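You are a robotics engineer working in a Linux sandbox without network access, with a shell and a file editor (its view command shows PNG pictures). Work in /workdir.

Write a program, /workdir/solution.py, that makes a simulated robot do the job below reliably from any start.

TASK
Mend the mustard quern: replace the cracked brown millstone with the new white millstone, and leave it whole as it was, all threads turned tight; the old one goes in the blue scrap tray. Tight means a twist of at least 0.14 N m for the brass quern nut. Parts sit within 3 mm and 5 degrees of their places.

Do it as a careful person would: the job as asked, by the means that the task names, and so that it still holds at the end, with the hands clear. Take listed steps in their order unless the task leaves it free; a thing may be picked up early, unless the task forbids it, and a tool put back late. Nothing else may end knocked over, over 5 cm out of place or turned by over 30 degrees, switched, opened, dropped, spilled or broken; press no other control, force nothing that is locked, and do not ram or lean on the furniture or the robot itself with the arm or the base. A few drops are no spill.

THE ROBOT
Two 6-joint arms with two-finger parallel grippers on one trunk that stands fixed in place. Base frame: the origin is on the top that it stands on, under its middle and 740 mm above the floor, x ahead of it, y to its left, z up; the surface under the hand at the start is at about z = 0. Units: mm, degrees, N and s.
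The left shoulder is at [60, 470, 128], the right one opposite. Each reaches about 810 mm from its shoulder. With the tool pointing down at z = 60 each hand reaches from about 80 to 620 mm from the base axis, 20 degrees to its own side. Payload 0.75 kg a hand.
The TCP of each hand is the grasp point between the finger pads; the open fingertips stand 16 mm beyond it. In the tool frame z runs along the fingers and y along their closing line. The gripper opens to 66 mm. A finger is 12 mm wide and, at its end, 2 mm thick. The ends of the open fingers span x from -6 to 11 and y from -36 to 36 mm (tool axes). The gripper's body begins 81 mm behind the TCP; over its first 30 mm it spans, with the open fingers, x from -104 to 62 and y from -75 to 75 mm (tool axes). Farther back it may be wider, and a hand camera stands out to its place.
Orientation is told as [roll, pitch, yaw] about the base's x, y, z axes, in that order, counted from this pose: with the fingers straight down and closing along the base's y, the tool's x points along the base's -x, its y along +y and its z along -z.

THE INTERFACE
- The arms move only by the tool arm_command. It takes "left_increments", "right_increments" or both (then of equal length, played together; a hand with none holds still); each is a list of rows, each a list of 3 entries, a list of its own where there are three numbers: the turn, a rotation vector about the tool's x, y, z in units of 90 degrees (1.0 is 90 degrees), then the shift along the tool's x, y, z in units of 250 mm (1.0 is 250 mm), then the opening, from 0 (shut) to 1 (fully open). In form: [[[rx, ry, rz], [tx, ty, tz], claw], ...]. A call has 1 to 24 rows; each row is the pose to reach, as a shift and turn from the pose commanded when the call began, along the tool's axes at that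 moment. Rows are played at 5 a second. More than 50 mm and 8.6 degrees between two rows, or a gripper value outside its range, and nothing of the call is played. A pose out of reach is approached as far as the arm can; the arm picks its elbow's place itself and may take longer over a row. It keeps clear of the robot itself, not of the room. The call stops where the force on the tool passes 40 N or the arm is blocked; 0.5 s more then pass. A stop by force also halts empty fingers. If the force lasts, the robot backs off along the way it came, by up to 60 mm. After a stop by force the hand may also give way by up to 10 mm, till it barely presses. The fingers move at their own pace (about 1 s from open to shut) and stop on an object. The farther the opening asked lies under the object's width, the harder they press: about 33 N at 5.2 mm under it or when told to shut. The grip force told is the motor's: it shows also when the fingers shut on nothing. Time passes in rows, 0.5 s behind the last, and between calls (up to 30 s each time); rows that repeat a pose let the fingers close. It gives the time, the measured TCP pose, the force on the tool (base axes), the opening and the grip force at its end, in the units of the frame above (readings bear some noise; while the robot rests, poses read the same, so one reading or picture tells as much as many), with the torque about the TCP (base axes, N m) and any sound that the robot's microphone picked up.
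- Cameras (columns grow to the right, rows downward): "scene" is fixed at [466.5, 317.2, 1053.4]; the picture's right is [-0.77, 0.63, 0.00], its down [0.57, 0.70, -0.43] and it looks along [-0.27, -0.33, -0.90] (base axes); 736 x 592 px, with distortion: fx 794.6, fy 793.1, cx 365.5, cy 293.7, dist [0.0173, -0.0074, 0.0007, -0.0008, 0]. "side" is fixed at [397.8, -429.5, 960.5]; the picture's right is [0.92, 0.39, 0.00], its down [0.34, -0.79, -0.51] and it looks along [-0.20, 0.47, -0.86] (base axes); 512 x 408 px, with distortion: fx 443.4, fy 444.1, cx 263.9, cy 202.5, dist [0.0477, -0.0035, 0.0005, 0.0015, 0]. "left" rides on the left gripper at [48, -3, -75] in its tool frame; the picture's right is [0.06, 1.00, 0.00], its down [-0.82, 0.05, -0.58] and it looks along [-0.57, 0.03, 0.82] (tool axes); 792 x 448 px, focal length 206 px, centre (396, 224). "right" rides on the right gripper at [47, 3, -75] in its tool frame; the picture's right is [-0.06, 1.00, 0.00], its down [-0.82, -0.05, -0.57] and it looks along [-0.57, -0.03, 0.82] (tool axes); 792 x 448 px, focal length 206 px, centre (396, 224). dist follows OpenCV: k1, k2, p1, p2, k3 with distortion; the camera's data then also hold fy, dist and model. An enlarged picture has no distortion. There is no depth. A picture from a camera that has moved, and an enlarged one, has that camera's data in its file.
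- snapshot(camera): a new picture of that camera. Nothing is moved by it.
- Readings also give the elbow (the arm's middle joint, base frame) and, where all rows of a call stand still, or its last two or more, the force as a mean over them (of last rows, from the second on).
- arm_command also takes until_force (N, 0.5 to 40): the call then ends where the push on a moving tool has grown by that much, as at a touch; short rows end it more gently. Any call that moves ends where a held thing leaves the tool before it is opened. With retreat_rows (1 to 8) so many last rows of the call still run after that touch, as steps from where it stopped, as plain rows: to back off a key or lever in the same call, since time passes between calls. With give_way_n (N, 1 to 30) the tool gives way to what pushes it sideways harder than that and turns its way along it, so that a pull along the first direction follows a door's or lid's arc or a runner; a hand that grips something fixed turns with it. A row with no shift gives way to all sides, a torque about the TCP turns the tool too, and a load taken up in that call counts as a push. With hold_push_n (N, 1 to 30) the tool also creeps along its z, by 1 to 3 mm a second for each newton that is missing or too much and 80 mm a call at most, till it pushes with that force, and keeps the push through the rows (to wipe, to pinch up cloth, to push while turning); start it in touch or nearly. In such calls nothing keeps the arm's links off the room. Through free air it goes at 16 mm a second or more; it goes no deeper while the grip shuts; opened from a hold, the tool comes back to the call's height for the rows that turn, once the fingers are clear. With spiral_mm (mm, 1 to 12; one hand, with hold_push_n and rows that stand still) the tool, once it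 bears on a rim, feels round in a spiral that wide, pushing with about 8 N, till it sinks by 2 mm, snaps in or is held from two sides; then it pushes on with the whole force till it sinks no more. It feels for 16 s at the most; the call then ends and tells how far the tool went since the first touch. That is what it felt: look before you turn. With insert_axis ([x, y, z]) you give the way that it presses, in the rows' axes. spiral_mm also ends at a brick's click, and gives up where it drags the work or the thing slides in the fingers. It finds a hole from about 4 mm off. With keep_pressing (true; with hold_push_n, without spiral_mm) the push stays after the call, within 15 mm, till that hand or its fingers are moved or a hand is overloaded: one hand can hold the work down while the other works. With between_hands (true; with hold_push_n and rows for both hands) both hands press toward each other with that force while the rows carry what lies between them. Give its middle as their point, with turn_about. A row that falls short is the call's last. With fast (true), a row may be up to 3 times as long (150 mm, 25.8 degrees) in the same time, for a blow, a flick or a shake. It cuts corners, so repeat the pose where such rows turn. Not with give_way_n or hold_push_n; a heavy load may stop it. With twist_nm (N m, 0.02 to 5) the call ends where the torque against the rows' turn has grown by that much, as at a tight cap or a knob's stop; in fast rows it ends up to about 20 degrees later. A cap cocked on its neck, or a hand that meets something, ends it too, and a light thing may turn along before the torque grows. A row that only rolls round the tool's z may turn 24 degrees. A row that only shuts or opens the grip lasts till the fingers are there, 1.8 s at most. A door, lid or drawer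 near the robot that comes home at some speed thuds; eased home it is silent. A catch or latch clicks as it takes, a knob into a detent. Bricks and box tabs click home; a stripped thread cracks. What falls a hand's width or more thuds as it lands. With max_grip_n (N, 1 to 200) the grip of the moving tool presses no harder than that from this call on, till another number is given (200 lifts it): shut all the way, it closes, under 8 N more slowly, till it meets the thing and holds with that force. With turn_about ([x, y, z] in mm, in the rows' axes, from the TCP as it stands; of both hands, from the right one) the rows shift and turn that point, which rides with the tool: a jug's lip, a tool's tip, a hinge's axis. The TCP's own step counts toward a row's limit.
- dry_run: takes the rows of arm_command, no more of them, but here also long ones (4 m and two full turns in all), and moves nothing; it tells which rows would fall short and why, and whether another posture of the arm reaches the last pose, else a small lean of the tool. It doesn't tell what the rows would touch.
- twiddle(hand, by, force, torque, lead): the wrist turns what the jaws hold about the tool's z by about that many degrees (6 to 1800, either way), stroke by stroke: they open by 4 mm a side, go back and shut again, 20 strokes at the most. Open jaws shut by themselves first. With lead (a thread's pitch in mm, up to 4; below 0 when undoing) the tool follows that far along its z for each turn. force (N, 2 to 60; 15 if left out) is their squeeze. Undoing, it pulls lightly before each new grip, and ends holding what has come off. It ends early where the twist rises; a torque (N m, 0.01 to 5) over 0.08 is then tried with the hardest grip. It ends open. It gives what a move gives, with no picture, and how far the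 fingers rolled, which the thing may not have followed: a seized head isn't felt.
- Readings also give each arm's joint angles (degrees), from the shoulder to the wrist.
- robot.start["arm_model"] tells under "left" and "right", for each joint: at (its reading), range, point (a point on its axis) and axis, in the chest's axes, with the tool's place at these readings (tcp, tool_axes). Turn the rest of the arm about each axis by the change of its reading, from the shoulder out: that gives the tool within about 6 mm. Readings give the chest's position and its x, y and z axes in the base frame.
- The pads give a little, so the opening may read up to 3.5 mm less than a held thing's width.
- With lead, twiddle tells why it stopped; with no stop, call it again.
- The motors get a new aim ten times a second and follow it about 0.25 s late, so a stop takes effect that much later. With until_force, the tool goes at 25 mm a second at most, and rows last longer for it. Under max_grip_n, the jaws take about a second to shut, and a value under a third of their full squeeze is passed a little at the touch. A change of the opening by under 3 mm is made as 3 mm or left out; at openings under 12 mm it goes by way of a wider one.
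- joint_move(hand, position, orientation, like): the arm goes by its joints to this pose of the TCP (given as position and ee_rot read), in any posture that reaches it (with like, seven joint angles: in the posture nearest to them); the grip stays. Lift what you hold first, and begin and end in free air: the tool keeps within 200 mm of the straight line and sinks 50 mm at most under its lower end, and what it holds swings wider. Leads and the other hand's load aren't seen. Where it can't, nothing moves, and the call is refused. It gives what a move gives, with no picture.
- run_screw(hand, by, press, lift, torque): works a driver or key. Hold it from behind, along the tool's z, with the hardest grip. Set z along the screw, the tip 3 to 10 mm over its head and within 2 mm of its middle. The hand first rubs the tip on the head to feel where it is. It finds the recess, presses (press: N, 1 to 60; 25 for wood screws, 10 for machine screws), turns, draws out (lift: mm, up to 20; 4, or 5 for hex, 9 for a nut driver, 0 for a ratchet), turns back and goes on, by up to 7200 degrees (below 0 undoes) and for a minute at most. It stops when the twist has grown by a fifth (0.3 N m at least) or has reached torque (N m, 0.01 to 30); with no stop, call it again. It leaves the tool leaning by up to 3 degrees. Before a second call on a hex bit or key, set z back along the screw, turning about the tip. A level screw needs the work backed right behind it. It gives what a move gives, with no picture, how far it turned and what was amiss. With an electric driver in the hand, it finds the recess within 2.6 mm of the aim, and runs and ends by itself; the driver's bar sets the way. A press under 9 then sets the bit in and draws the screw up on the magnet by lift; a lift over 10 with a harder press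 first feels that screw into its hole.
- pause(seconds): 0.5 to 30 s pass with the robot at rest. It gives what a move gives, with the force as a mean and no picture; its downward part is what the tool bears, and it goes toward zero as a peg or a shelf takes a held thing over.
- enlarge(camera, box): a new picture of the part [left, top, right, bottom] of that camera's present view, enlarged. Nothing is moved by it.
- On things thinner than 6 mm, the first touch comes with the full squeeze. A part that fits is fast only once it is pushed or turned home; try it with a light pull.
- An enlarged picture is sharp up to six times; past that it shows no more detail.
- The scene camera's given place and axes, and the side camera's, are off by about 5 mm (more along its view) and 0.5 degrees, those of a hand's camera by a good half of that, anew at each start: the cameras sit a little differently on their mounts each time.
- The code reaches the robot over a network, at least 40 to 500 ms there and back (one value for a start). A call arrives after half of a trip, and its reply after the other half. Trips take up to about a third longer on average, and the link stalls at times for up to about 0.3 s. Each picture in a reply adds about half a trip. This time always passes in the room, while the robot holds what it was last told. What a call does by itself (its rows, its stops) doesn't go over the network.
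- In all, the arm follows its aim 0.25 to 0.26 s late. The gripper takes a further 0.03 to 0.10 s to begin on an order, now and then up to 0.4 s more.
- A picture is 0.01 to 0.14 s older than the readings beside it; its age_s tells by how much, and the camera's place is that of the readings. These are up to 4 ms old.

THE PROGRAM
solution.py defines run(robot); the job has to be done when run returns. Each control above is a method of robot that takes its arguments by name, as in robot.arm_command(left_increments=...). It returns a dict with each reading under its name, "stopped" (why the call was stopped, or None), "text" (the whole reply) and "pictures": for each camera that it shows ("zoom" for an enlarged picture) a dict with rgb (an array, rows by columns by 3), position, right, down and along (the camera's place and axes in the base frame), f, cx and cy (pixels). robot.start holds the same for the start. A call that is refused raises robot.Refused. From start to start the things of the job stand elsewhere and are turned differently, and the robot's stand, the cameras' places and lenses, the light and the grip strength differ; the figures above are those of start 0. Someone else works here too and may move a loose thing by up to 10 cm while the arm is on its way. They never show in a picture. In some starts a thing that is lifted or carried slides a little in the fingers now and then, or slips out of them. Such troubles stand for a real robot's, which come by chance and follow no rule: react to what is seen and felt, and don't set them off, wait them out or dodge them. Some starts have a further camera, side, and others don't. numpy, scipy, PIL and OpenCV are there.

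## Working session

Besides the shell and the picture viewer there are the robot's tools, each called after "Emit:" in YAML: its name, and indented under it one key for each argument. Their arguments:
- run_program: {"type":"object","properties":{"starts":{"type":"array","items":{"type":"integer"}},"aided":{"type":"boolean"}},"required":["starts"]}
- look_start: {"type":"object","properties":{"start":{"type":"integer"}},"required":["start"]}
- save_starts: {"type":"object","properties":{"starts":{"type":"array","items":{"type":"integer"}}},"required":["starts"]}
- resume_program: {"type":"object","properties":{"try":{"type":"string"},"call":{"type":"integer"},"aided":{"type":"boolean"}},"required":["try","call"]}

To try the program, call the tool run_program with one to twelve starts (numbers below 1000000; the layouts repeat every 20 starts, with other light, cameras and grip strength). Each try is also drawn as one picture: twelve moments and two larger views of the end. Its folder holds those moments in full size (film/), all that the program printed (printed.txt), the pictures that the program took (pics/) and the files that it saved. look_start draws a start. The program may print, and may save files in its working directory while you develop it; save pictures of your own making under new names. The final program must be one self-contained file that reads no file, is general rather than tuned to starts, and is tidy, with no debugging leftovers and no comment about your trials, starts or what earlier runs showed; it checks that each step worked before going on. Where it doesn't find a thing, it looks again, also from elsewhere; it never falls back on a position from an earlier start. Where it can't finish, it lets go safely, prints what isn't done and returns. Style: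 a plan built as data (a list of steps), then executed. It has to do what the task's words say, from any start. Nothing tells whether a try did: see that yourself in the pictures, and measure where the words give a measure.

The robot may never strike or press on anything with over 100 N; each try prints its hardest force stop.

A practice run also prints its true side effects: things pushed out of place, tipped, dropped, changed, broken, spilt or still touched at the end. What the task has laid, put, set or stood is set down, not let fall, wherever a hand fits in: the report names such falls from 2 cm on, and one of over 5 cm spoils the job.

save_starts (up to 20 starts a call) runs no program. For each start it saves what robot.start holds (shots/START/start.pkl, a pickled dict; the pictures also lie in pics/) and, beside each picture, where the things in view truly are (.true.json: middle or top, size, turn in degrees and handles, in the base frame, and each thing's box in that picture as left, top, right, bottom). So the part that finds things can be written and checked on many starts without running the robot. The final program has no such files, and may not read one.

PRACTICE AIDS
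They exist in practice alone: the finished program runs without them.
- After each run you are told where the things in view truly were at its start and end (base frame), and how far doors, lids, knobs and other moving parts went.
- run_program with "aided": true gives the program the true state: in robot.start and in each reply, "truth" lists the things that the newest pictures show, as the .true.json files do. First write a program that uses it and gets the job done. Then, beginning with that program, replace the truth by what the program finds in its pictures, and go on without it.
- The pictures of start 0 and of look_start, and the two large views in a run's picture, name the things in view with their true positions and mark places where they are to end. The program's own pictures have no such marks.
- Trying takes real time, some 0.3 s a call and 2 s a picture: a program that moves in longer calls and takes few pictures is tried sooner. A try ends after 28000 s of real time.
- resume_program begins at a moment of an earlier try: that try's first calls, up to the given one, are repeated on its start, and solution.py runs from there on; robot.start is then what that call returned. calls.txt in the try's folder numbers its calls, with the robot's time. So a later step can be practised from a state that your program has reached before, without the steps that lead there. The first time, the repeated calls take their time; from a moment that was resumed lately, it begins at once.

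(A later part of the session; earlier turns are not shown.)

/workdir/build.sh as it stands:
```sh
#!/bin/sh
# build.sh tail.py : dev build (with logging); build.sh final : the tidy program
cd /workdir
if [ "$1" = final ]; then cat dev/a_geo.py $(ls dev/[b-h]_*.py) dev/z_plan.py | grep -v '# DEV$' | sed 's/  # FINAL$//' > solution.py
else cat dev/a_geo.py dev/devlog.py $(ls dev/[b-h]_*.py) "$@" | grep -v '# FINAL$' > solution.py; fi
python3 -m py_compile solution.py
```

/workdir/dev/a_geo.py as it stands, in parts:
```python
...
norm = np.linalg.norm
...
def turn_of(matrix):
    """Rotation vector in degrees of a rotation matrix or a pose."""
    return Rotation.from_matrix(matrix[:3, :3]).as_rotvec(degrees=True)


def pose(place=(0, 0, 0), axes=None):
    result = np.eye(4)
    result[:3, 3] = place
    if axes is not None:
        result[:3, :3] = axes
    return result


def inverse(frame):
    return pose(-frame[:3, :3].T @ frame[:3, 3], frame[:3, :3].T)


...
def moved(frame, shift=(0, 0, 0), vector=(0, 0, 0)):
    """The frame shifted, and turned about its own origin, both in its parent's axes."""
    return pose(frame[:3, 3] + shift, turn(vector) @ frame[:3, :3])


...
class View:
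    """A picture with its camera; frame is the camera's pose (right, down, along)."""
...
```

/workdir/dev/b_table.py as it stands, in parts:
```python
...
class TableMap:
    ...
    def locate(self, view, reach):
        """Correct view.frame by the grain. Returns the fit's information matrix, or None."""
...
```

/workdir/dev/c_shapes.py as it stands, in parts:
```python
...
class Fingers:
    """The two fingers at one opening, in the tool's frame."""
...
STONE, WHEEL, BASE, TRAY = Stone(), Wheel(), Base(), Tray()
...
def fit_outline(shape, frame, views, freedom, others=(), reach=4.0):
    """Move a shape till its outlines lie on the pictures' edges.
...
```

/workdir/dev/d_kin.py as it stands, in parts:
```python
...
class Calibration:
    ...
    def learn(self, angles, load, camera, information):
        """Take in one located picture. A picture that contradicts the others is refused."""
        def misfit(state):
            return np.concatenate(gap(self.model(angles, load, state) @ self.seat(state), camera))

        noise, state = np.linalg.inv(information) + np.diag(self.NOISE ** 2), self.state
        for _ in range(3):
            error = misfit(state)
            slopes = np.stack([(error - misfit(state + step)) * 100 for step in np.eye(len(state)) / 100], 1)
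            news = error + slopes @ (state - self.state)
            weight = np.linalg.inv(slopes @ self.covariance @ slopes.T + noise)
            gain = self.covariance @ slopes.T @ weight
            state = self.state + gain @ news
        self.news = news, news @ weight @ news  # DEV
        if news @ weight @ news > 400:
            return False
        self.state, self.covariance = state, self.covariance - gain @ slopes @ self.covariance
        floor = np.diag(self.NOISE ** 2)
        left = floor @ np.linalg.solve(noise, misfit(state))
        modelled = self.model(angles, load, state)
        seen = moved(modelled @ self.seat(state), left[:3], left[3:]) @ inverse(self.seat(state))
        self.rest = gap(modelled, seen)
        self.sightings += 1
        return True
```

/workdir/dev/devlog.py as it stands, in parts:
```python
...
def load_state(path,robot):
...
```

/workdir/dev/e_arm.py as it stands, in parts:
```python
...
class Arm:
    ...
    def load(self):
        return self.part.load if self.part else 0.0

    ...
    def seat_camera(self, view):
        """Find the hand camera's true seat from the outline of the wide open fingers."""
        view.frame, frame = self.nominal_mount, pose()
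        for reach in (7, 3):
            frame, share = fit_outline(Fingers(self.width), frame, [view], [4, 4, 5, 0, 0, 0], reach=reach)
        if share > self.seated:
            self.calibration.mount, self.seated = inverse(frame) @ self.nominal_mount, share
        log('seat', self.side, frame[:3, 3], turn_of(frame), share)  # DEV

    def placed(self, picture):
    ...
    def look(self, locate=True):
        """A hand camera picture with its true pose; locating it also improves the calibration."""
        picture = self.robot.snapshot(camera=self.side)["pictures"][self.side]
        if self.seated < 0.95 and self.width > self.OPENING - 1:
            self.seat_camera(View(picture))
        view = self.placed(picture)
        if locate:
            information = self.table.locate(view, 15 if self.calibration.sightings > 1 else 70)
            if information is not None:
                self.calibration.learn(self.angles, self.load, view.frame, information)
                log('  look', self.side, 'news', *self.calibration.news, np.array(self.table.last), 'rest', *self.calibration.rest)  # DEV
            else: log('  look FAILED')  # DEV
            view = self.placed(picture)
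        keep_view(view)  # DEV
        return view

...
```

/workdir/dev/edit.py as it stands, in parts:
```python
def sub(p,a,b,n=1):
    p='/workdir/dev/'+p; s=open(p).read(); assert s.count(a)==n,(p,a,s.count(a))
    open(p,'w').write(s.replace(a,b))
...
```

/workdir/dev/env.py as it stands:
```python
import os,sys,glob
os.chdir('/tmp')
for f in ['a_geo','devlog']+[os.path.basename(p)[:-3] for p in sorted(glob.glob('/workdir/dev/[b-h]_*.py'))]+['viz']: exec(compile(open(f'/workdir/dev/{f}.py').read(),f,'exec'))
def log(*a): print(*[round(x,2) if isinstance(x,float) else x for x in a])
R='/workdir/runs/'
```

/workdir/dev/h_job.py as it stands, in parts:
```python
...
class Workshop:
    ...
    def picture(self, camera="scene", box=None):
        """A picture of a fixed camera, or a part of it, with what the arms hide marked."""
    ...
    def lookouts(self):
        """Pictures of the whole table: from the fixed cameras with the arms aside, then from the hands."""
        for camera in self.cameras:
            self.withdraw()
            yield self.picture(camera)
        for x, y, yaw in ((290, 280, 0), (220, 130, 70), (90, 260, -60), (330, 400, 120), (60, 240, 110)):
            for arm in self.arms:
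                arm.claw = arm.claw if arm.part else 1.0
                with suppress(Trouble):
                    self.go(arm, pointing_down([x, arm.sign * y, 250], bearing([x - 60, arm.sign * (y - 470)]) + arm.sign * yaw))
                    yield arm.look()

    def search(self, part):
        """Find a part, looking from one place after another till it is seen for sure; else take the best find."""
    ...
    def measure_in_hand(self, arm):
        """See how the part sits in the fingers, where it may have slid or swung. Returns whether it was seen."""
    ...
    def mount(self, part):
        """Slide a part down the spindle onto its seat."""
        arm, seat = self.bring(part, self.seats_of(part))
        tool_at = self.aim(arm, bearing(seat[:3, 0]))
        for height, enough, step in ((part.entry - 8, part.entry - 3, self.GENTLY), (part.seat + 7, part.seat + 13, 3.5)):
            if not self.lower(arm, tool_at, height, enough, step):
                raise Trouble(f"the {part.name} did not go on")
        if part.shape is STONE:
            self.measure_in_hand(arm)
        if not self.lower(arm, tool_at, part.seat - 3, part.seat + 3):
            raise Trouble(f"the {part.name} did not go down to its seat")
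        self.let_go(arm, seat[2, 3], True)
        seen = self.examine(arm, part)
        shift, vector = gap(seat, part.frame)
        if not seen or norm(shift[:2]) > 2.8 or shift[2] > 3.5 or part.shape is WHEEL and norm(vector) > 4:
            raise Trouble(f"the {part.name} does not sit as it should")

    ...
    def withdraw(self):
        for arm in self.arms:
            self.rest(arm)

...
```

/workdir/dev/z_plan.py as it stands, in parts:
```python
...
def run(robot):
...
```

```bash
cd /workdir; cat > /tmp/e.py <<'EOF'
exec(open('/workdir/dev/edit.py').read())
sub('e_arm.py', '''        view.frame, frame = self.nominal_mount, pose()
        for reach in (7, 3):
            frame, share = fit_outline(Fingers(self.width), frame, [view], [4, 4, 5, 0, 0, 0], reach=reach)
        if share > self.seated:
            self.calibration.mount, self.seated = inverse(frame) @ self.nominal_mount, share
        log('seat', self.side, frame[:3, 3], turn_of(frame), share)  # DEV
''', '''        view.frame = self.nominal_mount
        for down, along in product((0, -5, 5), (0, -6, 6, -12, 12)):
            frame = pose(view.frame[:3, :3] @ [0, down, along])
            for reach in (7, 3):
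                frame, share = fit_outline(Fingers(self.width), frame, [view], [4, 4, 5, 0, 0, 0], reach=reach)
            if share > self.seated + 0.01:
                self.calibration.mount, self.seated = inverse(frame) @ self.nominal_mount, share
                log('seat', self.side, frame[:3, 3], share)  # DEV
''')
sub('e_arm.py', '''        if self.seated < 0.95 and self.width''', '''        if self.seated < 0.9 and self.width''')
sub('e_arm.py', '''            information = self.table.locate(view, 15 if self.calibration.sightings > 1 else 70)
''', '''            information = self.table.locate(view, 15) if self.calibration.sightings > 1 else None
            if information is None:
                information = self.table.locate(view, 70)
''')
sub('d_kin.py', '''A picture that contradicts the others is refused."""''', '''One that contradicts the others is refused, but casts doubt on them."""''')
sub('d_kin.py', '''        if news @ weight @ news > 400:
''', '''        if news @ weight @ news > 400:
            self.covariance = self.covariance + np.diag(self.SPREAD ** 2) / 4
''')
sub('h_job.py', '''        self.withdraw()
        self.scene = scene = self.picture()
''', '''        self.withdraw()
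        for arm in self.arms:
            arm.look(locate=False)
        self.scene = scene = self.picture()
''')
sub('h_job.py', '''        if part.shape is STONE:
            self.measure_in_hand(arm)
''', '''        if part.period:
            self.measure_in_hand(arm)
''')
sub('h_job.py', "part.shape is WHEEL and norm(vector) > 4:", "part.shape is WHEEL and norm(vector) > 3.5:")
EOF
python3 /tmp/e.py; ./build.sh dev/z_plan.py
cat > /tmp/s3.py <<'EOF'
exec(open('/workdir/dev/env.py').read())
def log(*a): pass
import json, pickle
from multiprocessing import Pool
def startview(run,side):
    d=json.load(open(f'{R}{run}/pics/000_{side}.json')); d['rgb']=cv2.imread(f'{R}{run}/pics/000_{side}.png')[...,::-1]
    return View(d)
def job(run):
    out=[]; rng=np.random.default_rng(int(run.split('start')[1]))
    shop=load_state(f'{R}{run}/state_1.pkl',None)[0]
    for a in shop.arms:
        a.width=66; a.seated=0.7; t=time.time(); a.seat_camera(startview(run,a.side)); t=time.time()-t
        m=a.calibration.mount.copy(); s=a.seated; off=m[:3,:3].T@(m-a.nominal_mount)[:3,3]
        e=rng.normal(size=3); e=e/norm(e)*[8,8,16]
        a.nominal_mount=moved(m,m[:3,:3]@e); a.seated=0.7; a.calibration.mount=a.nominal_mount; a.seat_camera(startview(run,a.side))
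        out.append((run,a.side,*off,s,t,norm((a.calibration.mount-m)[:3,3]),a.seated,*e))
    return out
runs=[p.split('/')[-3] for p in sorted(glob.glob(R+'0[345][0-9]_*/pics/000_left.png')) if os.path.exists(p.replace('pics/000_left.png','state_1.pkl'))]
with Pool(2) as p: o=sum(p.map(job,runs[::2]+['058_start327']),[])
A=np.array([r[2:] for r in o]); print('std',A[:,:3].std(0),'mean',A[:,:3].mean(0),'max',abs(A[:,:3]).max(0),'min share',A[:,3].min(),'t',A[:,4].mean())
print('perturbed err pct',np.percentile(A[:,5],[50,90,95,100]))
for r in o:
    if r[7]>1.2: print(r[0],r[1],np.array(r[2:]))
EOF
OMP_NUM_THREADS=1 python3 /tmp/s3.py
```

```text
std [1.67 1.64 3.59] mean [ 0.41 -0.54  0.28] max [ 4.54  6.32 12.59] min share 0.852112676056338 t 0.5024054906307123
perturbed err pct [ 0.    0.04  0.1  19.28]
038_start122 left [ 2.36 -0.24  0.33  1.    0.48 19.28  0.71 -7.74 -2.03  0.19]
038_start134 left [-3.12 -1.91  1.19  0.92  0.48  8.3   0.71  7.44 -0.29  5.85]
```

Emit:
run_program:
  starts: [326,327,336,337,338,339,340,341,342,343,344,345]
  aided: true

```text
start 326: the program ran to its end; ended at 673 s after 350 calls; force stops 0; side effects: none; picture: runs/059_start326/film.png
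truly, at the start (base frame, mm): new white millstone middle [126.0, -197.0, 21.0], turned 79.0 degrees; yellow stone cover middle [132.0, 30.0, 73.0], turned 90.0 degrees; red hand wheel middle [132.0, 31.0, 122.0], turned 90.0 degrees; brass quern nut middle [132.0, 30.0, 133.0], turned 90.0 degrees; cracked brown millstone middle [132.0, 30.0, 69.0], turned 90.0 degrees; quern scrap top [83.0, 235.0, 4.0], turned 87.0 degrees; blue scrap tray middle [83.0, 235.0, 15.0], turned 87.0 degrees
truly, at the end (base frame, mm): new white millstone middle [132.0, 30.0, 69.0], turned 30.0 degrees; yellow stone cover middle [132.0, 31.0, 73.0], turned 90.0 degrees; red hand wheel middle [132.0, 31.0, 122.0], turned 90.0 degrees; brass quern nut middle [132.0, 30.0, 133.0], turned -137.0 degrees; cracked brown millstone middle [83.0, 235.0, 25.0], turned 30.0 degrees; quern scrap top [83.0, 235.0, 4.0], turned 87.0 degrees; blue scrap tray middle [83.0, 235.0, 15.0], turned 87.0 degrees
The quern is mended.

start 327: the program ran to its end; ended at 672 s after 300 calls; force stops 0; side effects: none; picture: runs/059_start327/film.png
truly, at the start (base frame, mm): new white millstone middle [167.0, -207.0, 21.0], turned -41.0 degrees; yellow stone cover middle [132.0, 30.0, 73.0], turned 90.0 degrees; red hand wheel middle [132.0, 31.0, 122.0], turned 90.0 degrees; brass quern nut middle [132.0, 30.0, 133.0], turned 90.0 degrees; cracked brown millstone middle [132.0, 30.0, 69.0], turned 90.0 degrees; quern scrap top [72.0, 237.0, 4.0], turned 101.0 degrees; blue scrap tray middle [72.0, 237.0, 15.0], turned 101.0 degrees
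truly, at the end (base frame, mm): new white millstone middle [132.0, 30.0, 69.0], turned -91.0 degrees; yellow stone cover middle [132.0, 30.0, 73.0], turned 90.0 degrees; red hand wheel middle [132.0, 30.0, 122.0], turned 90.0 degrees; brass quern nut middle [132.0, 30.0, 133.0], turned -176.0 degrees; cracked brown millstone middle [76.0, 234.0, 25.0], turned 30.0 degrees; quern scrap top [72.0, 237.0, 4.0], turned 101.0 degrees
The quern is mended.

start 336: the program ran to its end; ended at 735 s after 294 calls; force stops 0; side effects: none; picture: runs/059_start336/film.png
truly, at the start (base frame, mm): new white millstone middle [102.0, -261.0, 21.0], turned -50.0 degrees; yellow stone cover middle [132.0, -20.0, 73.0], turned 90.0 degrees; red hand wheel middle [132.0, -19.0, 122.0], turned 90.0 degrees; brass quern nut middle [132.0, -20.0, 133.0], turned 90.0 degrees; cracked brown millstone middle [132.0, -20.0, 69.0], turned 90.0 degrees; quern scrap top [195.0, 169.0, 4.0], turned 123.0 degrees; blue scrap tray middle [195.0, 169.0, 15.0], turned 123.0 degrees
truly, at the end (base frame, mm): new white millstone middle [132.0, -20.0, 69.0], turned -91.0 degrees; yellow stone cover middle [133.0, -20.0, 73.0], turned 90.0 degrees; red hand wheel middle [132.0, -19.0, 122.0], turned 91.0 degrees; brass quern nut middle [132.0, -20.0, 133.0], turned 110.0 degrees; cracked brown millstone middle [197.0, 168.0, 25.0], turned 59.0 degrees; quern scrap top [195.0, 169.0, 4.0], turned 123.0 degrees; blue scrap tray middle [195.0, 169.0, 15.0], turned 123.0 degrees
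The quern is mended.

start 337: the program ran to its end; ended at 657 s after 307 calls; force stops 0; side effects: none; picture: runs/059_start337/film.png
truly, at the start (base frame, mm): new white millstone middle [123.0, -280.0, 21.0], turned 55.0 degrees; yellow stone cover middle [132.0, -20.0, 73.0], turned 90.0 degrees; red hand wheel middle [132.0, -19.0, 122.0], turned 90.0 degrees; brass quern nut middle [132.0, -20.0, 133.0], turned 90.0 degrees; cracked brown millstone middle [132.0, -20.0, 69.0], turned 90.0 degrees; quern scrap top [67.0, 224.0, 4.0], turned 68.0 degrees; blue scrap tray middle [67.0, 224.0, 15.0], turned 68.0 degrees
truly, at the end (base frame, mm): new white millstone middle [132.0, -20.0, 69.0], turned -30.0 degrees; yellow stone cover middle [132.0, -18.0, 73.0], turned 89.0 degrees; red hand wheel middle [132.0, -19.0, 122.0], turned 90.0 degrees; brass quern nut middle [132.0, -20.0, 133.0], turned 160.0 degrees; cracked brown millstone middle [67.0, 223.0, 25.0], turned 29.0 degrees; quern scrap top [67.0, 223.0, 4.0], turned 68.0 degrees
The quern is mended.

start 338: the program ran to its end; ended at 595 s after 296 calls; force stops 0; side effects: none; picture: runs/059_start338/film.png
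truly, at the start (base frame, mm): new white millstone middle [278.0, 152.0, 21.0], turned -147.0 degrees; yellow stone cover middle [268.0, -80.0, 73.0], turned -90.0 degrees; red hand wheel middle [268.0, -81.0, 122.0], turned -90.0 degrees; brass quern nut middle [268.0, -80.0, 133.0], turned -90.0 degrees; cracked brown millstone middle [268.0, -80.0, 69.0], turned -90.0 degrees; quern scrap top [142.0, -258.0, 4.0], turned -99.0 degrees; blue scrap tray middle [142.0, -258.0, 15.0], turned -99.0 degrees; quern leaflet middle [510.0, 34.0, 133.0], turned -76.0 degrees
truly, at the end (base frame, mm): new white millstone middle [268.0, -79.0, 69.0], turned -150.0 degrees; yellow stone cover middle [268.0, -79.0, 73.0], turned -90.0 degrees; red hand wheel middle [268.0, -82.0, 122.0], turned -91.0 degrees; brass quern nut middle [268.0, -80.0, 133.0], turned -39.0 degrees; cracked brown millstone middle [143.0, -259.0, 25.0], turned -90.0 degrees; quern scrap top [142.0, -258.0, 4.0], turned -99.0 degrees; blue scrap tray middle [142.0, -258.0, 15.0], turned -99.0 degrees
The quern is mended.

start 339: the program ran to its end; ended at 687 s after 295 calls; force stops 0; side effects: none; picture: runs/059_start339/film.png
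truly, at the start (base frame, mm): new white millstone middle [137.0, 125.0, 21.0], turned -80.0 degrees; yellow stone cover middle [268.0, 20.0, 73.0], turned -90.0 degrees; red hand wheel middle [268.0, 19.0, 122.0], turned -90.0 degrees; brass quern nut middle [268.0, 20.0, 133.0], turned -90.0 degrees; cracked brown millstone middle [268.0, 20.0, 69.0], turned -90.0 degrees; quern scrap top [231.0, -174.0, 4.0], turned -111.0 degrees; blue scrap tray middle [231.0, -174.0, 15.0], turned -111.0 degrees; quern leaflet middle [570.0, 64.0, 133.0], turned -110.0 degrees
truly, at the end (base frame, mm): new white millstone middle [268.0, 19.0, 69.0], turned -31.0 degrees; yellow stone cover middle [269.0, 19.0, 73.0], turned -89.0 degrees; red hand wheel middle [268.0, 19.0, 122.0], turned -91.0 degrees; brass quern nut middle [268.0, 20.0, 133.0], turned -16.0 degrees; cracked brown millstone middle [233.0, -173.0, 25.0], turned -89.0 degrees; quern scrap top [232.0, -173.0, 4.0], turned -111.0 degrees; blue scrap tray middle [232.0, -173.0, 15.0], turned -111.0 degrees
The quern is mended.

start 340: the program ran to its end; ended at 637 s after 295 calls; force stops 0; side effects: none; picture: runs/059_start340/film.png
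truly, at the start (base frame, mm): new white millstone middle [147.0, -279.0, 21.0], turned 156.0 degrees; yellow stone cover middle [182.0, -70.0, 73.0], turned 90.0 degrees; red hand wheel middle [182.0, -69.0, 122.0], turned 90.0 degrees; brass quern nut middle [182.0, -70.0, 133.0], turned 90.0 degrees; cracked brown millstone middle [182.0, -70.0, 69.0], turned 90.0 degrees; quern scrap top [233.0, 105.0, 4.0], turned 60.0 degrees
truly, at the end (base frame, mm): new white millstone middle [182.0, -69.0, 69.0], turned 150.0 degrees; yellow stone cover middle [181.0, -69.0, 73.0], turned 90.0 degrees; red hand wheel middle [182.0, -69.0, 122.0], turned 90.0 degrees; brass quern nut middle [182.0, -70.0, 133.0], turned 136.0 degrees; cracked brown millstone middle [234.0, 105.0, 25.0], turned 120.0 degrees; quern scrap top [233.0, 105.0, 4.0], turned 60.0 degrees
The quern is mended.

start 341: the program ran to its end; ended at 618 s after 297 calls; force stops 0; side effects: none; picture: runs/059_start341/film.png
truly, at the start (base frame, mm): new white millstone middle [349.0, 152.0, 21.0], turned -33.0 degrees; yellow stone cover middle [268.0, -80.0, 73.0], turned -90.0 degrees; red hand wheel middle [268.0, -81.0, 122.0], turned -90.0 degrees; brass quern nut middle [268.0, -80.0, 133.0], turned -90.0 degrees; cracked brown millstone middle [268.0, -80.0, 69.0], turned -90.0 degrees; quern scrap top [312.0, -268.0, 4.0], turned -67.0 degrees; blue scrap tray middle [312.0, -268.0, 15.0], turned -67.0 degrees; quern leaflet middle [579.0, -53.0, 133.0], turned -99.0 degrees
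truly, at the end (base frame, mm): new white millstone middle [268.0, -80.0, 69.0], turned -31.0 degrees; yellow stone cover middle [268.0, -81.0, 73.0], turned -90.0 degrees; red hand wheel middle [268.0, -81.0, 122.0], turned -91.0 degrees; brass quern nut middle [268.0, -80.0, 133.0], turned -36.0 degrees; cracked brown millstone middle [312.0, -268.0, 25.0], turned -120.0 degrees; quern scrap top [312.0, -267.0, 4.0], turned -67.0 degrees; blue scrap tray middle [312.0, -267.0, 15.0], turned -67.0 degrees
The quern is mended.

start 342: the program ran to its end; ended at 677 s after 296 calls; force stops 0; side effects: none; picture: runs/059_start342/film.png
truly, at the start (base frame, mm): new white millstone middle [290.0, 202.0, 21.0], turned -172.0 degrees; yellow stone cover middle [218.0, 70.0, 73.0], turned -90.0 degrees; red hand wheel middle [218.0, 69.0, 122.0], turned -90.0 degrees; brass quern nut middle [218.0, 70.0, 133.0], turned -90.0 degrees; cracked brown millstone middle [218.0, 70.0, 69.0], turned -90.0 degrees; quern scrap top [185.0, -180.0, 4.0], turned -110.0 degrees; quern leaflet middle [483.0, 87.0, 133.0], turned -88.0 degrees; blue scrap tray middle [185.0, -180.0, 15.0], turned -110.0 degrees
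truly, at the end (base frame, mm): new white millstone middle [218.0, 70.0, 69.0], turned -150.0 degrees; yellow stone cover middle [218.0, 69.0, 73.0], turned -89.0 degrees; red hand wheel middle [218.0, 69.0, 122.0], turned -91.0 degrees; brass quern nut middle [218.0, 70.0, 133.0], turned 71.0 degrees; cracked brown millstone middle [185.0, -178.0, 25.0], turned -90.0 degrees; quern scrap top [185.0, -180.0, 4.0], turned -110.0 degrees; blue scrap tray middle [185.0, -180.0, 15.0], turned -110.0 degrees
The quern is mended.

start 343: the program ran to its end; ended at 810 s after 345 calls; force stops 0; side effects: none; picture: runs/059_start343/film.png
truly, at the start (base frame, mm): new white millstone middle [218.0, 174.0, 21.0], turned 178.0 degrees; yellow stone cover middle [168.0, 20.0, 73.0], turned -90.0 degrees; red hand wheel middle [168.0, 19.0, 122.0], turned -90.0 degrees; brass quern nut middle [168.0, 20.0, 133.0], turned -90.0 degrees; cracked brown millstone middle [168.0, 20.0, 69.0], turned -90.0 degrees; quern scrap top [197.0, -165.0, 4.0], turned -77.0 degrees; quern leaflet middle [444.0, -103.0, 133.0], turned -88.0 degrees; blue scrap tray middle [197.0, -165.0, 15.0], turned -77.0 degrees
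truly, at the end (base frame, mm): new white millstone middle [168.0, 21.0, 69.0], turned 31.0 degrees; yellow stone cover middle [169.0, 21.0, 73.0], turned -89.0 degrees; red hand wheel middle [168.0, 19.0, 122.0], turned -90.0 degrees; brass quern nut middle [168.0, 20.0, 133.0], turned 99.0 degrees; cracked brown millstone middle [196.0, -165.0, 25.0], turned -120.0 degrees; quern scrap top [197.0, -165.0, 4.0], turned -77.0 degrees; quern leaflet middle [444.0, -103.0, 133.0], turned -88.0 degrees; blue scrap tray middle [197.0, -165.0, 15.0], turned -77.0 degrees
put the cracked millstone in the scrap tray: the cracked millstone slipped out of the fingers
start the nut on its thread: the brass nut slipped out of the fingers
The quern is mended.

start 344: the program ran to its end; ended at 602 s after 296 calls; force stops 0; side effects: none; picture: runs/059_start344/film.png
truly, at the start (base frame, mm): new white millstone middle [35.0, -167.0, 21.0], turned 101.0 degrees; yellow stone cover middle [182.0, -70.0, 73.0], turned 90.0 degrees; red hand wheel middle [182.0, -69.0, 122.0], turned 90.0 degrees; brass quern nut middle [182.0, -70.0, 133.0], turned 90.0 degrees; quern scrap top [248.0, 138.0, 4.0], turned 91.0 degrees; blue scrap tray middle [248.0, 138.0, 15.0], turned 91.0 degrees
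truly, at the end (base frame, mm): new white millstone middle [182.0, -70.0, 69.0], turned 91.0 degrees; yellow stone cover middle [182.0, -68.0, 73.0], turned 89.0 degrees; red hand wheel middle [182.0, -69.0, 122.0], turned 90.0 degrees; brass quern nut middle [182.0, -70.0, 133.0], turned 162.0 degrees; cracked brown millstone middle [250.0, 135.0, 25.0], turned 120.0 degrees; quern scrap top [248.0, 137.0, 4.0], turned 91.0 degrees; blue scrap tray middle [248.0, 137.0, 15.0], turned 91.0 degrees
The quern is mended.

start 345: the program ran to its end; ended at 784 s after 372 calls; force stops 0; side effects: none; picture: runs/059_start345/film.png
truly, at the start (base frame, mm): new white millstone middle [7.0, -184.0, 21.0], turned 152.0 degrees; yellow stone cover middle [132.0, -20.0, 73.0], turned 90.0 degrees; red hand wheel middle [132.0, -19.0, 122.0], turned 90.0 degrees; brass quern nut middle [132.0, -20.0, 133.0], turned 90.0 degrees; cracked brown millstone middle [132.0, -20.0, 69.0], turned 90.0 degrees; quern scrap top [246.0, 202.0, 4.0], turned 95.0 degrees; blue scrap tray middle [246.0, 202.0, 15.0], turned 95.0 degrees
truly, at the end (base frame, mm): new white millstone middle [132.0, -20.0, 69.0], turned 151.0 degrees; yellow stone cover middle [131.0, -21.0, 73.0], turned 90.0 degrees; red hand wheel middle [132.0, -19.0, 122.0], turned 90.0 degrees; brass quern nut middle [132.0, -20.0, 133.0], turned -166.0 degrees; cracked brown millstone middle [246.0, 202.0, 25.0], turned 59.0 degrees; quern scrap top [246.0, 202.0, 4.0], turned 95.0 degrees; blue scrap tray middle [246.0, 202.0, 15.0], turned 95.0 degrees
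The quern is mended.
```

```bash
cd /workdir; cat > margins.py <<'EOF'
import sys,re,glob,collections,numpy as np
# margins.py GLOB : worst values of the checks in dev logs
M=collections.defaultdict(list)
for f in sorted(sum((glob.glob(f'/workdir/runs/{g}/log.txt') for g in sys.argv[1:]),[])):
    s=f.split('start')[1].split('/')[0]; step=''; low=0
    L=open(f).read().split('\n')
    for i,l in enumerate(L):
        last=lambda: float(l.split()[-1])
        if l.startswith('#####'): step=l[6:].strip(); low=0
        if m:=re.match(r'  (examine|reach) (\D+?) \[',l): M[m[1]+' '+m[2]].append((last(),s))
        elif (m:=re.match(r'  in hand (\D+?) \[',l)):
            if not L[i-1].startswith('  in hand'):
                k=i; b=0
                while L[k].startswith('  in hand'): b=max(b,float(L[k].split()[-1])); k+=1
                M['in hand '+m[1]].append((b,s))
        elif l.startswith('  nut seen'): M['nut seen'].append((last(),s))
        elif l.startswith('  surface'): M['surface'].append((last(),s))
        elif l.startswith('  tray misfit'):
            a=re.findall(r'[\d.]+',l); M['-tray hand'].append((-float(a[0]),s)); M['-tray scene'].append((-float(a[1]),s))
        elif l.startswith('  nip'):
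            a=[float(x) for x in re.findall(r'-?[\d.]+',l)]; M['nip max'].append((max(a[1:]),s)); M['-nip friction'].append((-a[0],s)); M['-nip steps'].append((1-len(a),s))
        elif l.startswith('  quern'):
            a=re.findall(r'-?[\d.]+',l); M['quern nut'].append((float(a[3]),s)); M['quern wheel'].append((float(a[8]),s))
        elif l.startswith('lowered'): low+=1; M['-lowered '+step[:18]].append((-low,s))
        elif l.startswith('gripped'):
            w=float(re.search(r' w ([\d.]+)',l)[1]); k='cover' if 'cover' in step else 'wheel' if 'wheel' in step else 'stone' if 'stone' in step else 'nut'
            M['width '+k].append((w,s)); M['-width '+k].append((-w,s))
        elif m:=re.match(r'  spot (\D+?) \[',l):
            if step.startswith('look') : M['first spot '+m[1]].append((last(),s))
        elif l.startswith('  knob'):
            a=sorted(float(x) for x in re.findall(r'-?[\d.]+',l)); M['knob gap'].append((round(a[2]-a[1],2),s))
for k in sorted(M):
    v=sorted(M[k]); print(f'{k:30s} n{len(v):4d} med {v[len(v)//2][0]:6.2f} |',' '.join(f'{a:.2f}@{s}' for a,s in v[:4]))
EOF
python3 margins.py '058_*' '059_*' '053_*'
```

```text
-lowered put the cover back    n  75 med  -2.00 | -3.00@318 -3.00@320 -3.00@324 -3.00@325
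-lowered put the hand wheel    n  78 med  -2.00 | -6.00@333 -5.00@333 -4.00@333 -3.00@318
-lowered put the white mill    n  97 med  -2.00 | -18.00@326 -17.00@326 -16.00@326 -15.00@326
-lowered start the nut on i    n  26 med  -1.00 | -2.00@318 -1.00@318 -1.00@320 -1.00@324
-nip friction                  n  25 med  -0.04 | -0.06@320 -0.06@329 -0.06@341 -0.05@335
-nip steps                     n  25 med  -5.00 | -18.00@320 -18.00@331 -18.00@333 -16.00@334
-tray hand                     n  26 med  -0.00 | -0.00@318 -0.00@320 -0.00@324 -0.00@325
-tray scene                    n  26 med  -0.00 | -0.00@318 -0.00@320 -0.00@324 -0.00@325
-width cover                   n  62 med -24.80 | -27.30@337 -26.90@326 -26.60@333 -26.40@341
-width nut                     n  26 med -25.20 | -26.80@328 -26.80@337 -26.70@324 -26.70@335
-width stone                   n  54 med -26.70 | -27.80@318 -27.70@328 -27.70@335 -27.70@338
-width wheel                   n  54 med -27.80 | -29.50@327 -29.50@335 -29.50@338 -29.50@338
examine brass nut              n  52 med   0.97 | 0.85@329 0.88@330 0.89@330 0.90@327
examine cover                  n 114 med   0.97 | 0.18@325 0.89@325 0.90@325 0.90@333
examine cracked millstone      n 103 med   0.98 | 0.94@330 0.94@339 0.95@320 0.95@320
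examine hand wheel             n 109 med   0.97 | 0.88@327 0.90@333 0.91@324 0.92@324
examine white millstone        n  79 med   0.97 | 0.82@324 0.82@324 0.82@341 0.84@329
first spot hand wheel          n  26 med   0.68 | 0.55@327 0.55@327 0.64@331 0.65@325
first spot scrap tray          n  26 med   0.98 | 0.88@344 0.89@328 0.92@336 0.92@338
first spot white millstone     n  26 med   1.00 | 0.99@329 0.99@335 0.99@340 0.99@341
in hand brass nut              n 105 med   0.99 | 0.94@345 0.95@324 0.96@333 0.97@326
in hand cover                  n 103 med   0.98 | 0.94@334 0.95@328 0.95@343 0.96@326
in hand cracked millstone      n  52 med   0.97 | 0.94@324 0.94@328 0.94@330 0.94@339
in hand hand wheel             n 119 med   0.93 | 0.84@343 0.85@343 0.89@329 0.89@335
in hand white millstone        n 104 med   0.95 | 0.78@329 0.84@324 0.85@330 0.86@332
knob gap                       n 137 med   0.60 | 0.06@333 0.09@333 0.41@327 0.60@320
nip max                        n  25 med   0.27 | 0.21@333 0.25@325 0.25@331 0.25@334
nut seen                       n  77 med   0.95 | 0.86@324 0.86@324 0.86@343 0.87@340
quern nut                      n  26 med   0.90 | 0.76@324 0.82@330 0.82@336 0.84@342
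quern wheel                    n  26 med   0.89 | 0.82@343 0.83@325 0.84@324 0.86@318
reach brass nut                n  52 med   0.94 | 0.86@329 0.86@330 0.86@333 0.86@337
reach cover                    n 124 med   0.98 | 0.80@329 0.85@330 0.86@329 0.88@324
reach cracked millstone        n  54 med   0.96 | 0.91@343 0.92@320 0.92@327 0.92@330
reach hand wheel               n 106 med   0.92 | 0.87@324 0.87@324 0.87@333 0.87@345
reach white millstone          n  54 med   0.97 | 0.79@324 0.89@329 0.89@341 0.90@330
surface                        n  79 med   1.00 | 1.00@342 1.00@318 1.00@318 1.00@318
width cover                    n  62 med  24.80 | 16.30@327 16.90@327 17.80@327 18.00@327
width nut                      n  26 med  25.20 | 24.80@332 24.80@344 25.00@326 25.00@327
width stone                    n  54 med  26.70 | 25.70@326 25.90@342 26.40@326 26.60@326
width wheel                    n  54 med  27.80 | 27.30@320 27.30@341 27.40@324 27.40@344
```

```bash
cd /workdir; for f in runs/05[389]_*/log.txt; do echo "${f:14:3} $(sed -n '/#### turn the nut/,$p' $f | grep -E '^stroke|  nip|TRUTH' | tail -7 | grep -E -B2 -A1 '  nip' | sed -E 's/^stroke.* w ([0-9.]+) ([0-9.]+) F.*\[.*, (-?[0-9.]+)\] ?(stopped)?.*/w\1 g\2 T\3 \4/; s/.*WHL [^y]*y(-?[0-9]+).*NUT [^y]*y(-?[0-9]+).*/[W\1 N\2]/; s/0\././g' | tr -s ' \n' ' ')"; done
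```

```text
318 w24.9 g33.1 T-.24 stopped [W-90 N-24] nip .04 [-.14 .22 .24 .24 .27] [W-90 N-30] 
320 w25.4 g33.3 T-.1 stopped [W91 N148] nip .06 [-. -.03 -. .05 .06 .05 .08 .11 .12 .15 .14 .14 .18 .18 .2 .22 .22 .28] [W91 N125] 
324 w25.1 g32.8 T-.21 stopped [W89 N113] nip .04 [. .24 .21 .23 .24 .33] [W89 N105] 
325 w24.8 g33.3 T-.23 stopped [W92 N-110] nip .03 [-.05 .16 .14 .24 .25] [W92 N-115] 
326 w25.2 g32.7 T-.1 stopped [W91 N-58] nip .04 [.14 .24 .27] [W91 N-61] 
327 
328 w25.0 g32.8 T-.17 stopped [W-90 N-92] nip .04 [-.12 .18 .22 .2 .2 .25 .22 .35] [W-90 N-103] 
329 w25.0 g33.0 T-.21 stopped [W-91 N-152] nip .06 [-.04 .17 .2 .23 .22 .26] [W-91 N-161] 
330 w25.2 g32.7 T-.24 stopped [W-92 N-18] nip .04 [-.08 .17 .22 .26] [W-92 N-22] 
331 w26.9 g32.6 T-.14 stopped [W-90 N-18] nip .04 [ .07 .16 .15 .17 .12 .08 -.13 -.08 -.04 .01 .12 .13 .19 .2 .19 .21 .25 .25] [W-90 N-32] 
332 w25.2 g32.6 T-.25 stopped [W89 N151] nip .04 [.01 .21 .32] [W89 N149] 
333 w26.8 g32.4 T-.18 stopped [W90 N-123] nip .04 [-.01 .16 .21 .16 .2 .2 .2 -.07 .01 -.03 -.03 -. .04 .01 .14 .17 .21 .21] [W90 N-134] 
334 w26.6 g32.7 T-.16 stopped [W-90 N-23] nip .03 [-.06 -.05 -.01 -.03 .06 .04 .09 .15 .16 .17 .19 .21 .2 .22 .24 .25] [W-90 N-34] 
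335 w25.1 g32.6 T-.24 stopped [W-90 N86] nip .05 [-.08 .2 .24 .23 .31] [W-90 N81] 
326 w25.0 g33.2 T-.21 stopped [W90 N-125] nip .04 [.01 .2 .2 .21 .24 .25 .18 .25 .29] [W90 N-137] 
327 w25.0 g33.0 T-.24 stopped [W90 N-173] nip .03 [-.09 .22 .26] [W90 N-176] 
336 w25.2 g32.7 T-.16 stopped [W91 N113] nip .05 [. .22 .3 ] [W91 N110] 
337 w25.0 g33.3 T-.19 stopped [W90 N164] nip .02 [.04 .19 .23 .26] [W90 N160] 
338 w25.2 g28.4 T-.24 stopped [W-91 N-37] nip .05 [-.08 .21 .24 .29] [W-91 N-39] 
339 w25.0 g33.0 T-.26 stopped [W-91 N-14] nip .02 [-.07 .2 .26] [W-91 N-16] 
340 w25.2 g32.1 T-.22 stopped [W90 N145] nip .04 [-.03 .23 .2 .25 .22 .24 .32] [W90 N136] 
341 w25.2 g33.0 T-.24 stopped [W-91 N-31] nip .06 [-.01 .2 .2 .24 .18 .32] [W-91 N-36] 
342 w25.0 g32.8 T-.24 stopped [W-91 N74] nip .05 [-.03 .17 .26] [W-91 N71] 
343 w25.1 g32.6 T-.21 stopped [W-90 N104] nip .04 [.03 .22 .22 .27] [W-90 N99] 
344 w24.8 g33.2 T-.25 stopped [W90 N170] nip .03 [.05 .2 .22 .24 .24 .27] [W90 N162] 
345 w24.9 g33.2 T-.24 stopped [W90 N-157] nip .05 [-.09 .16 .22 .19 .19 .23 .32] [W90 N-166] 
```

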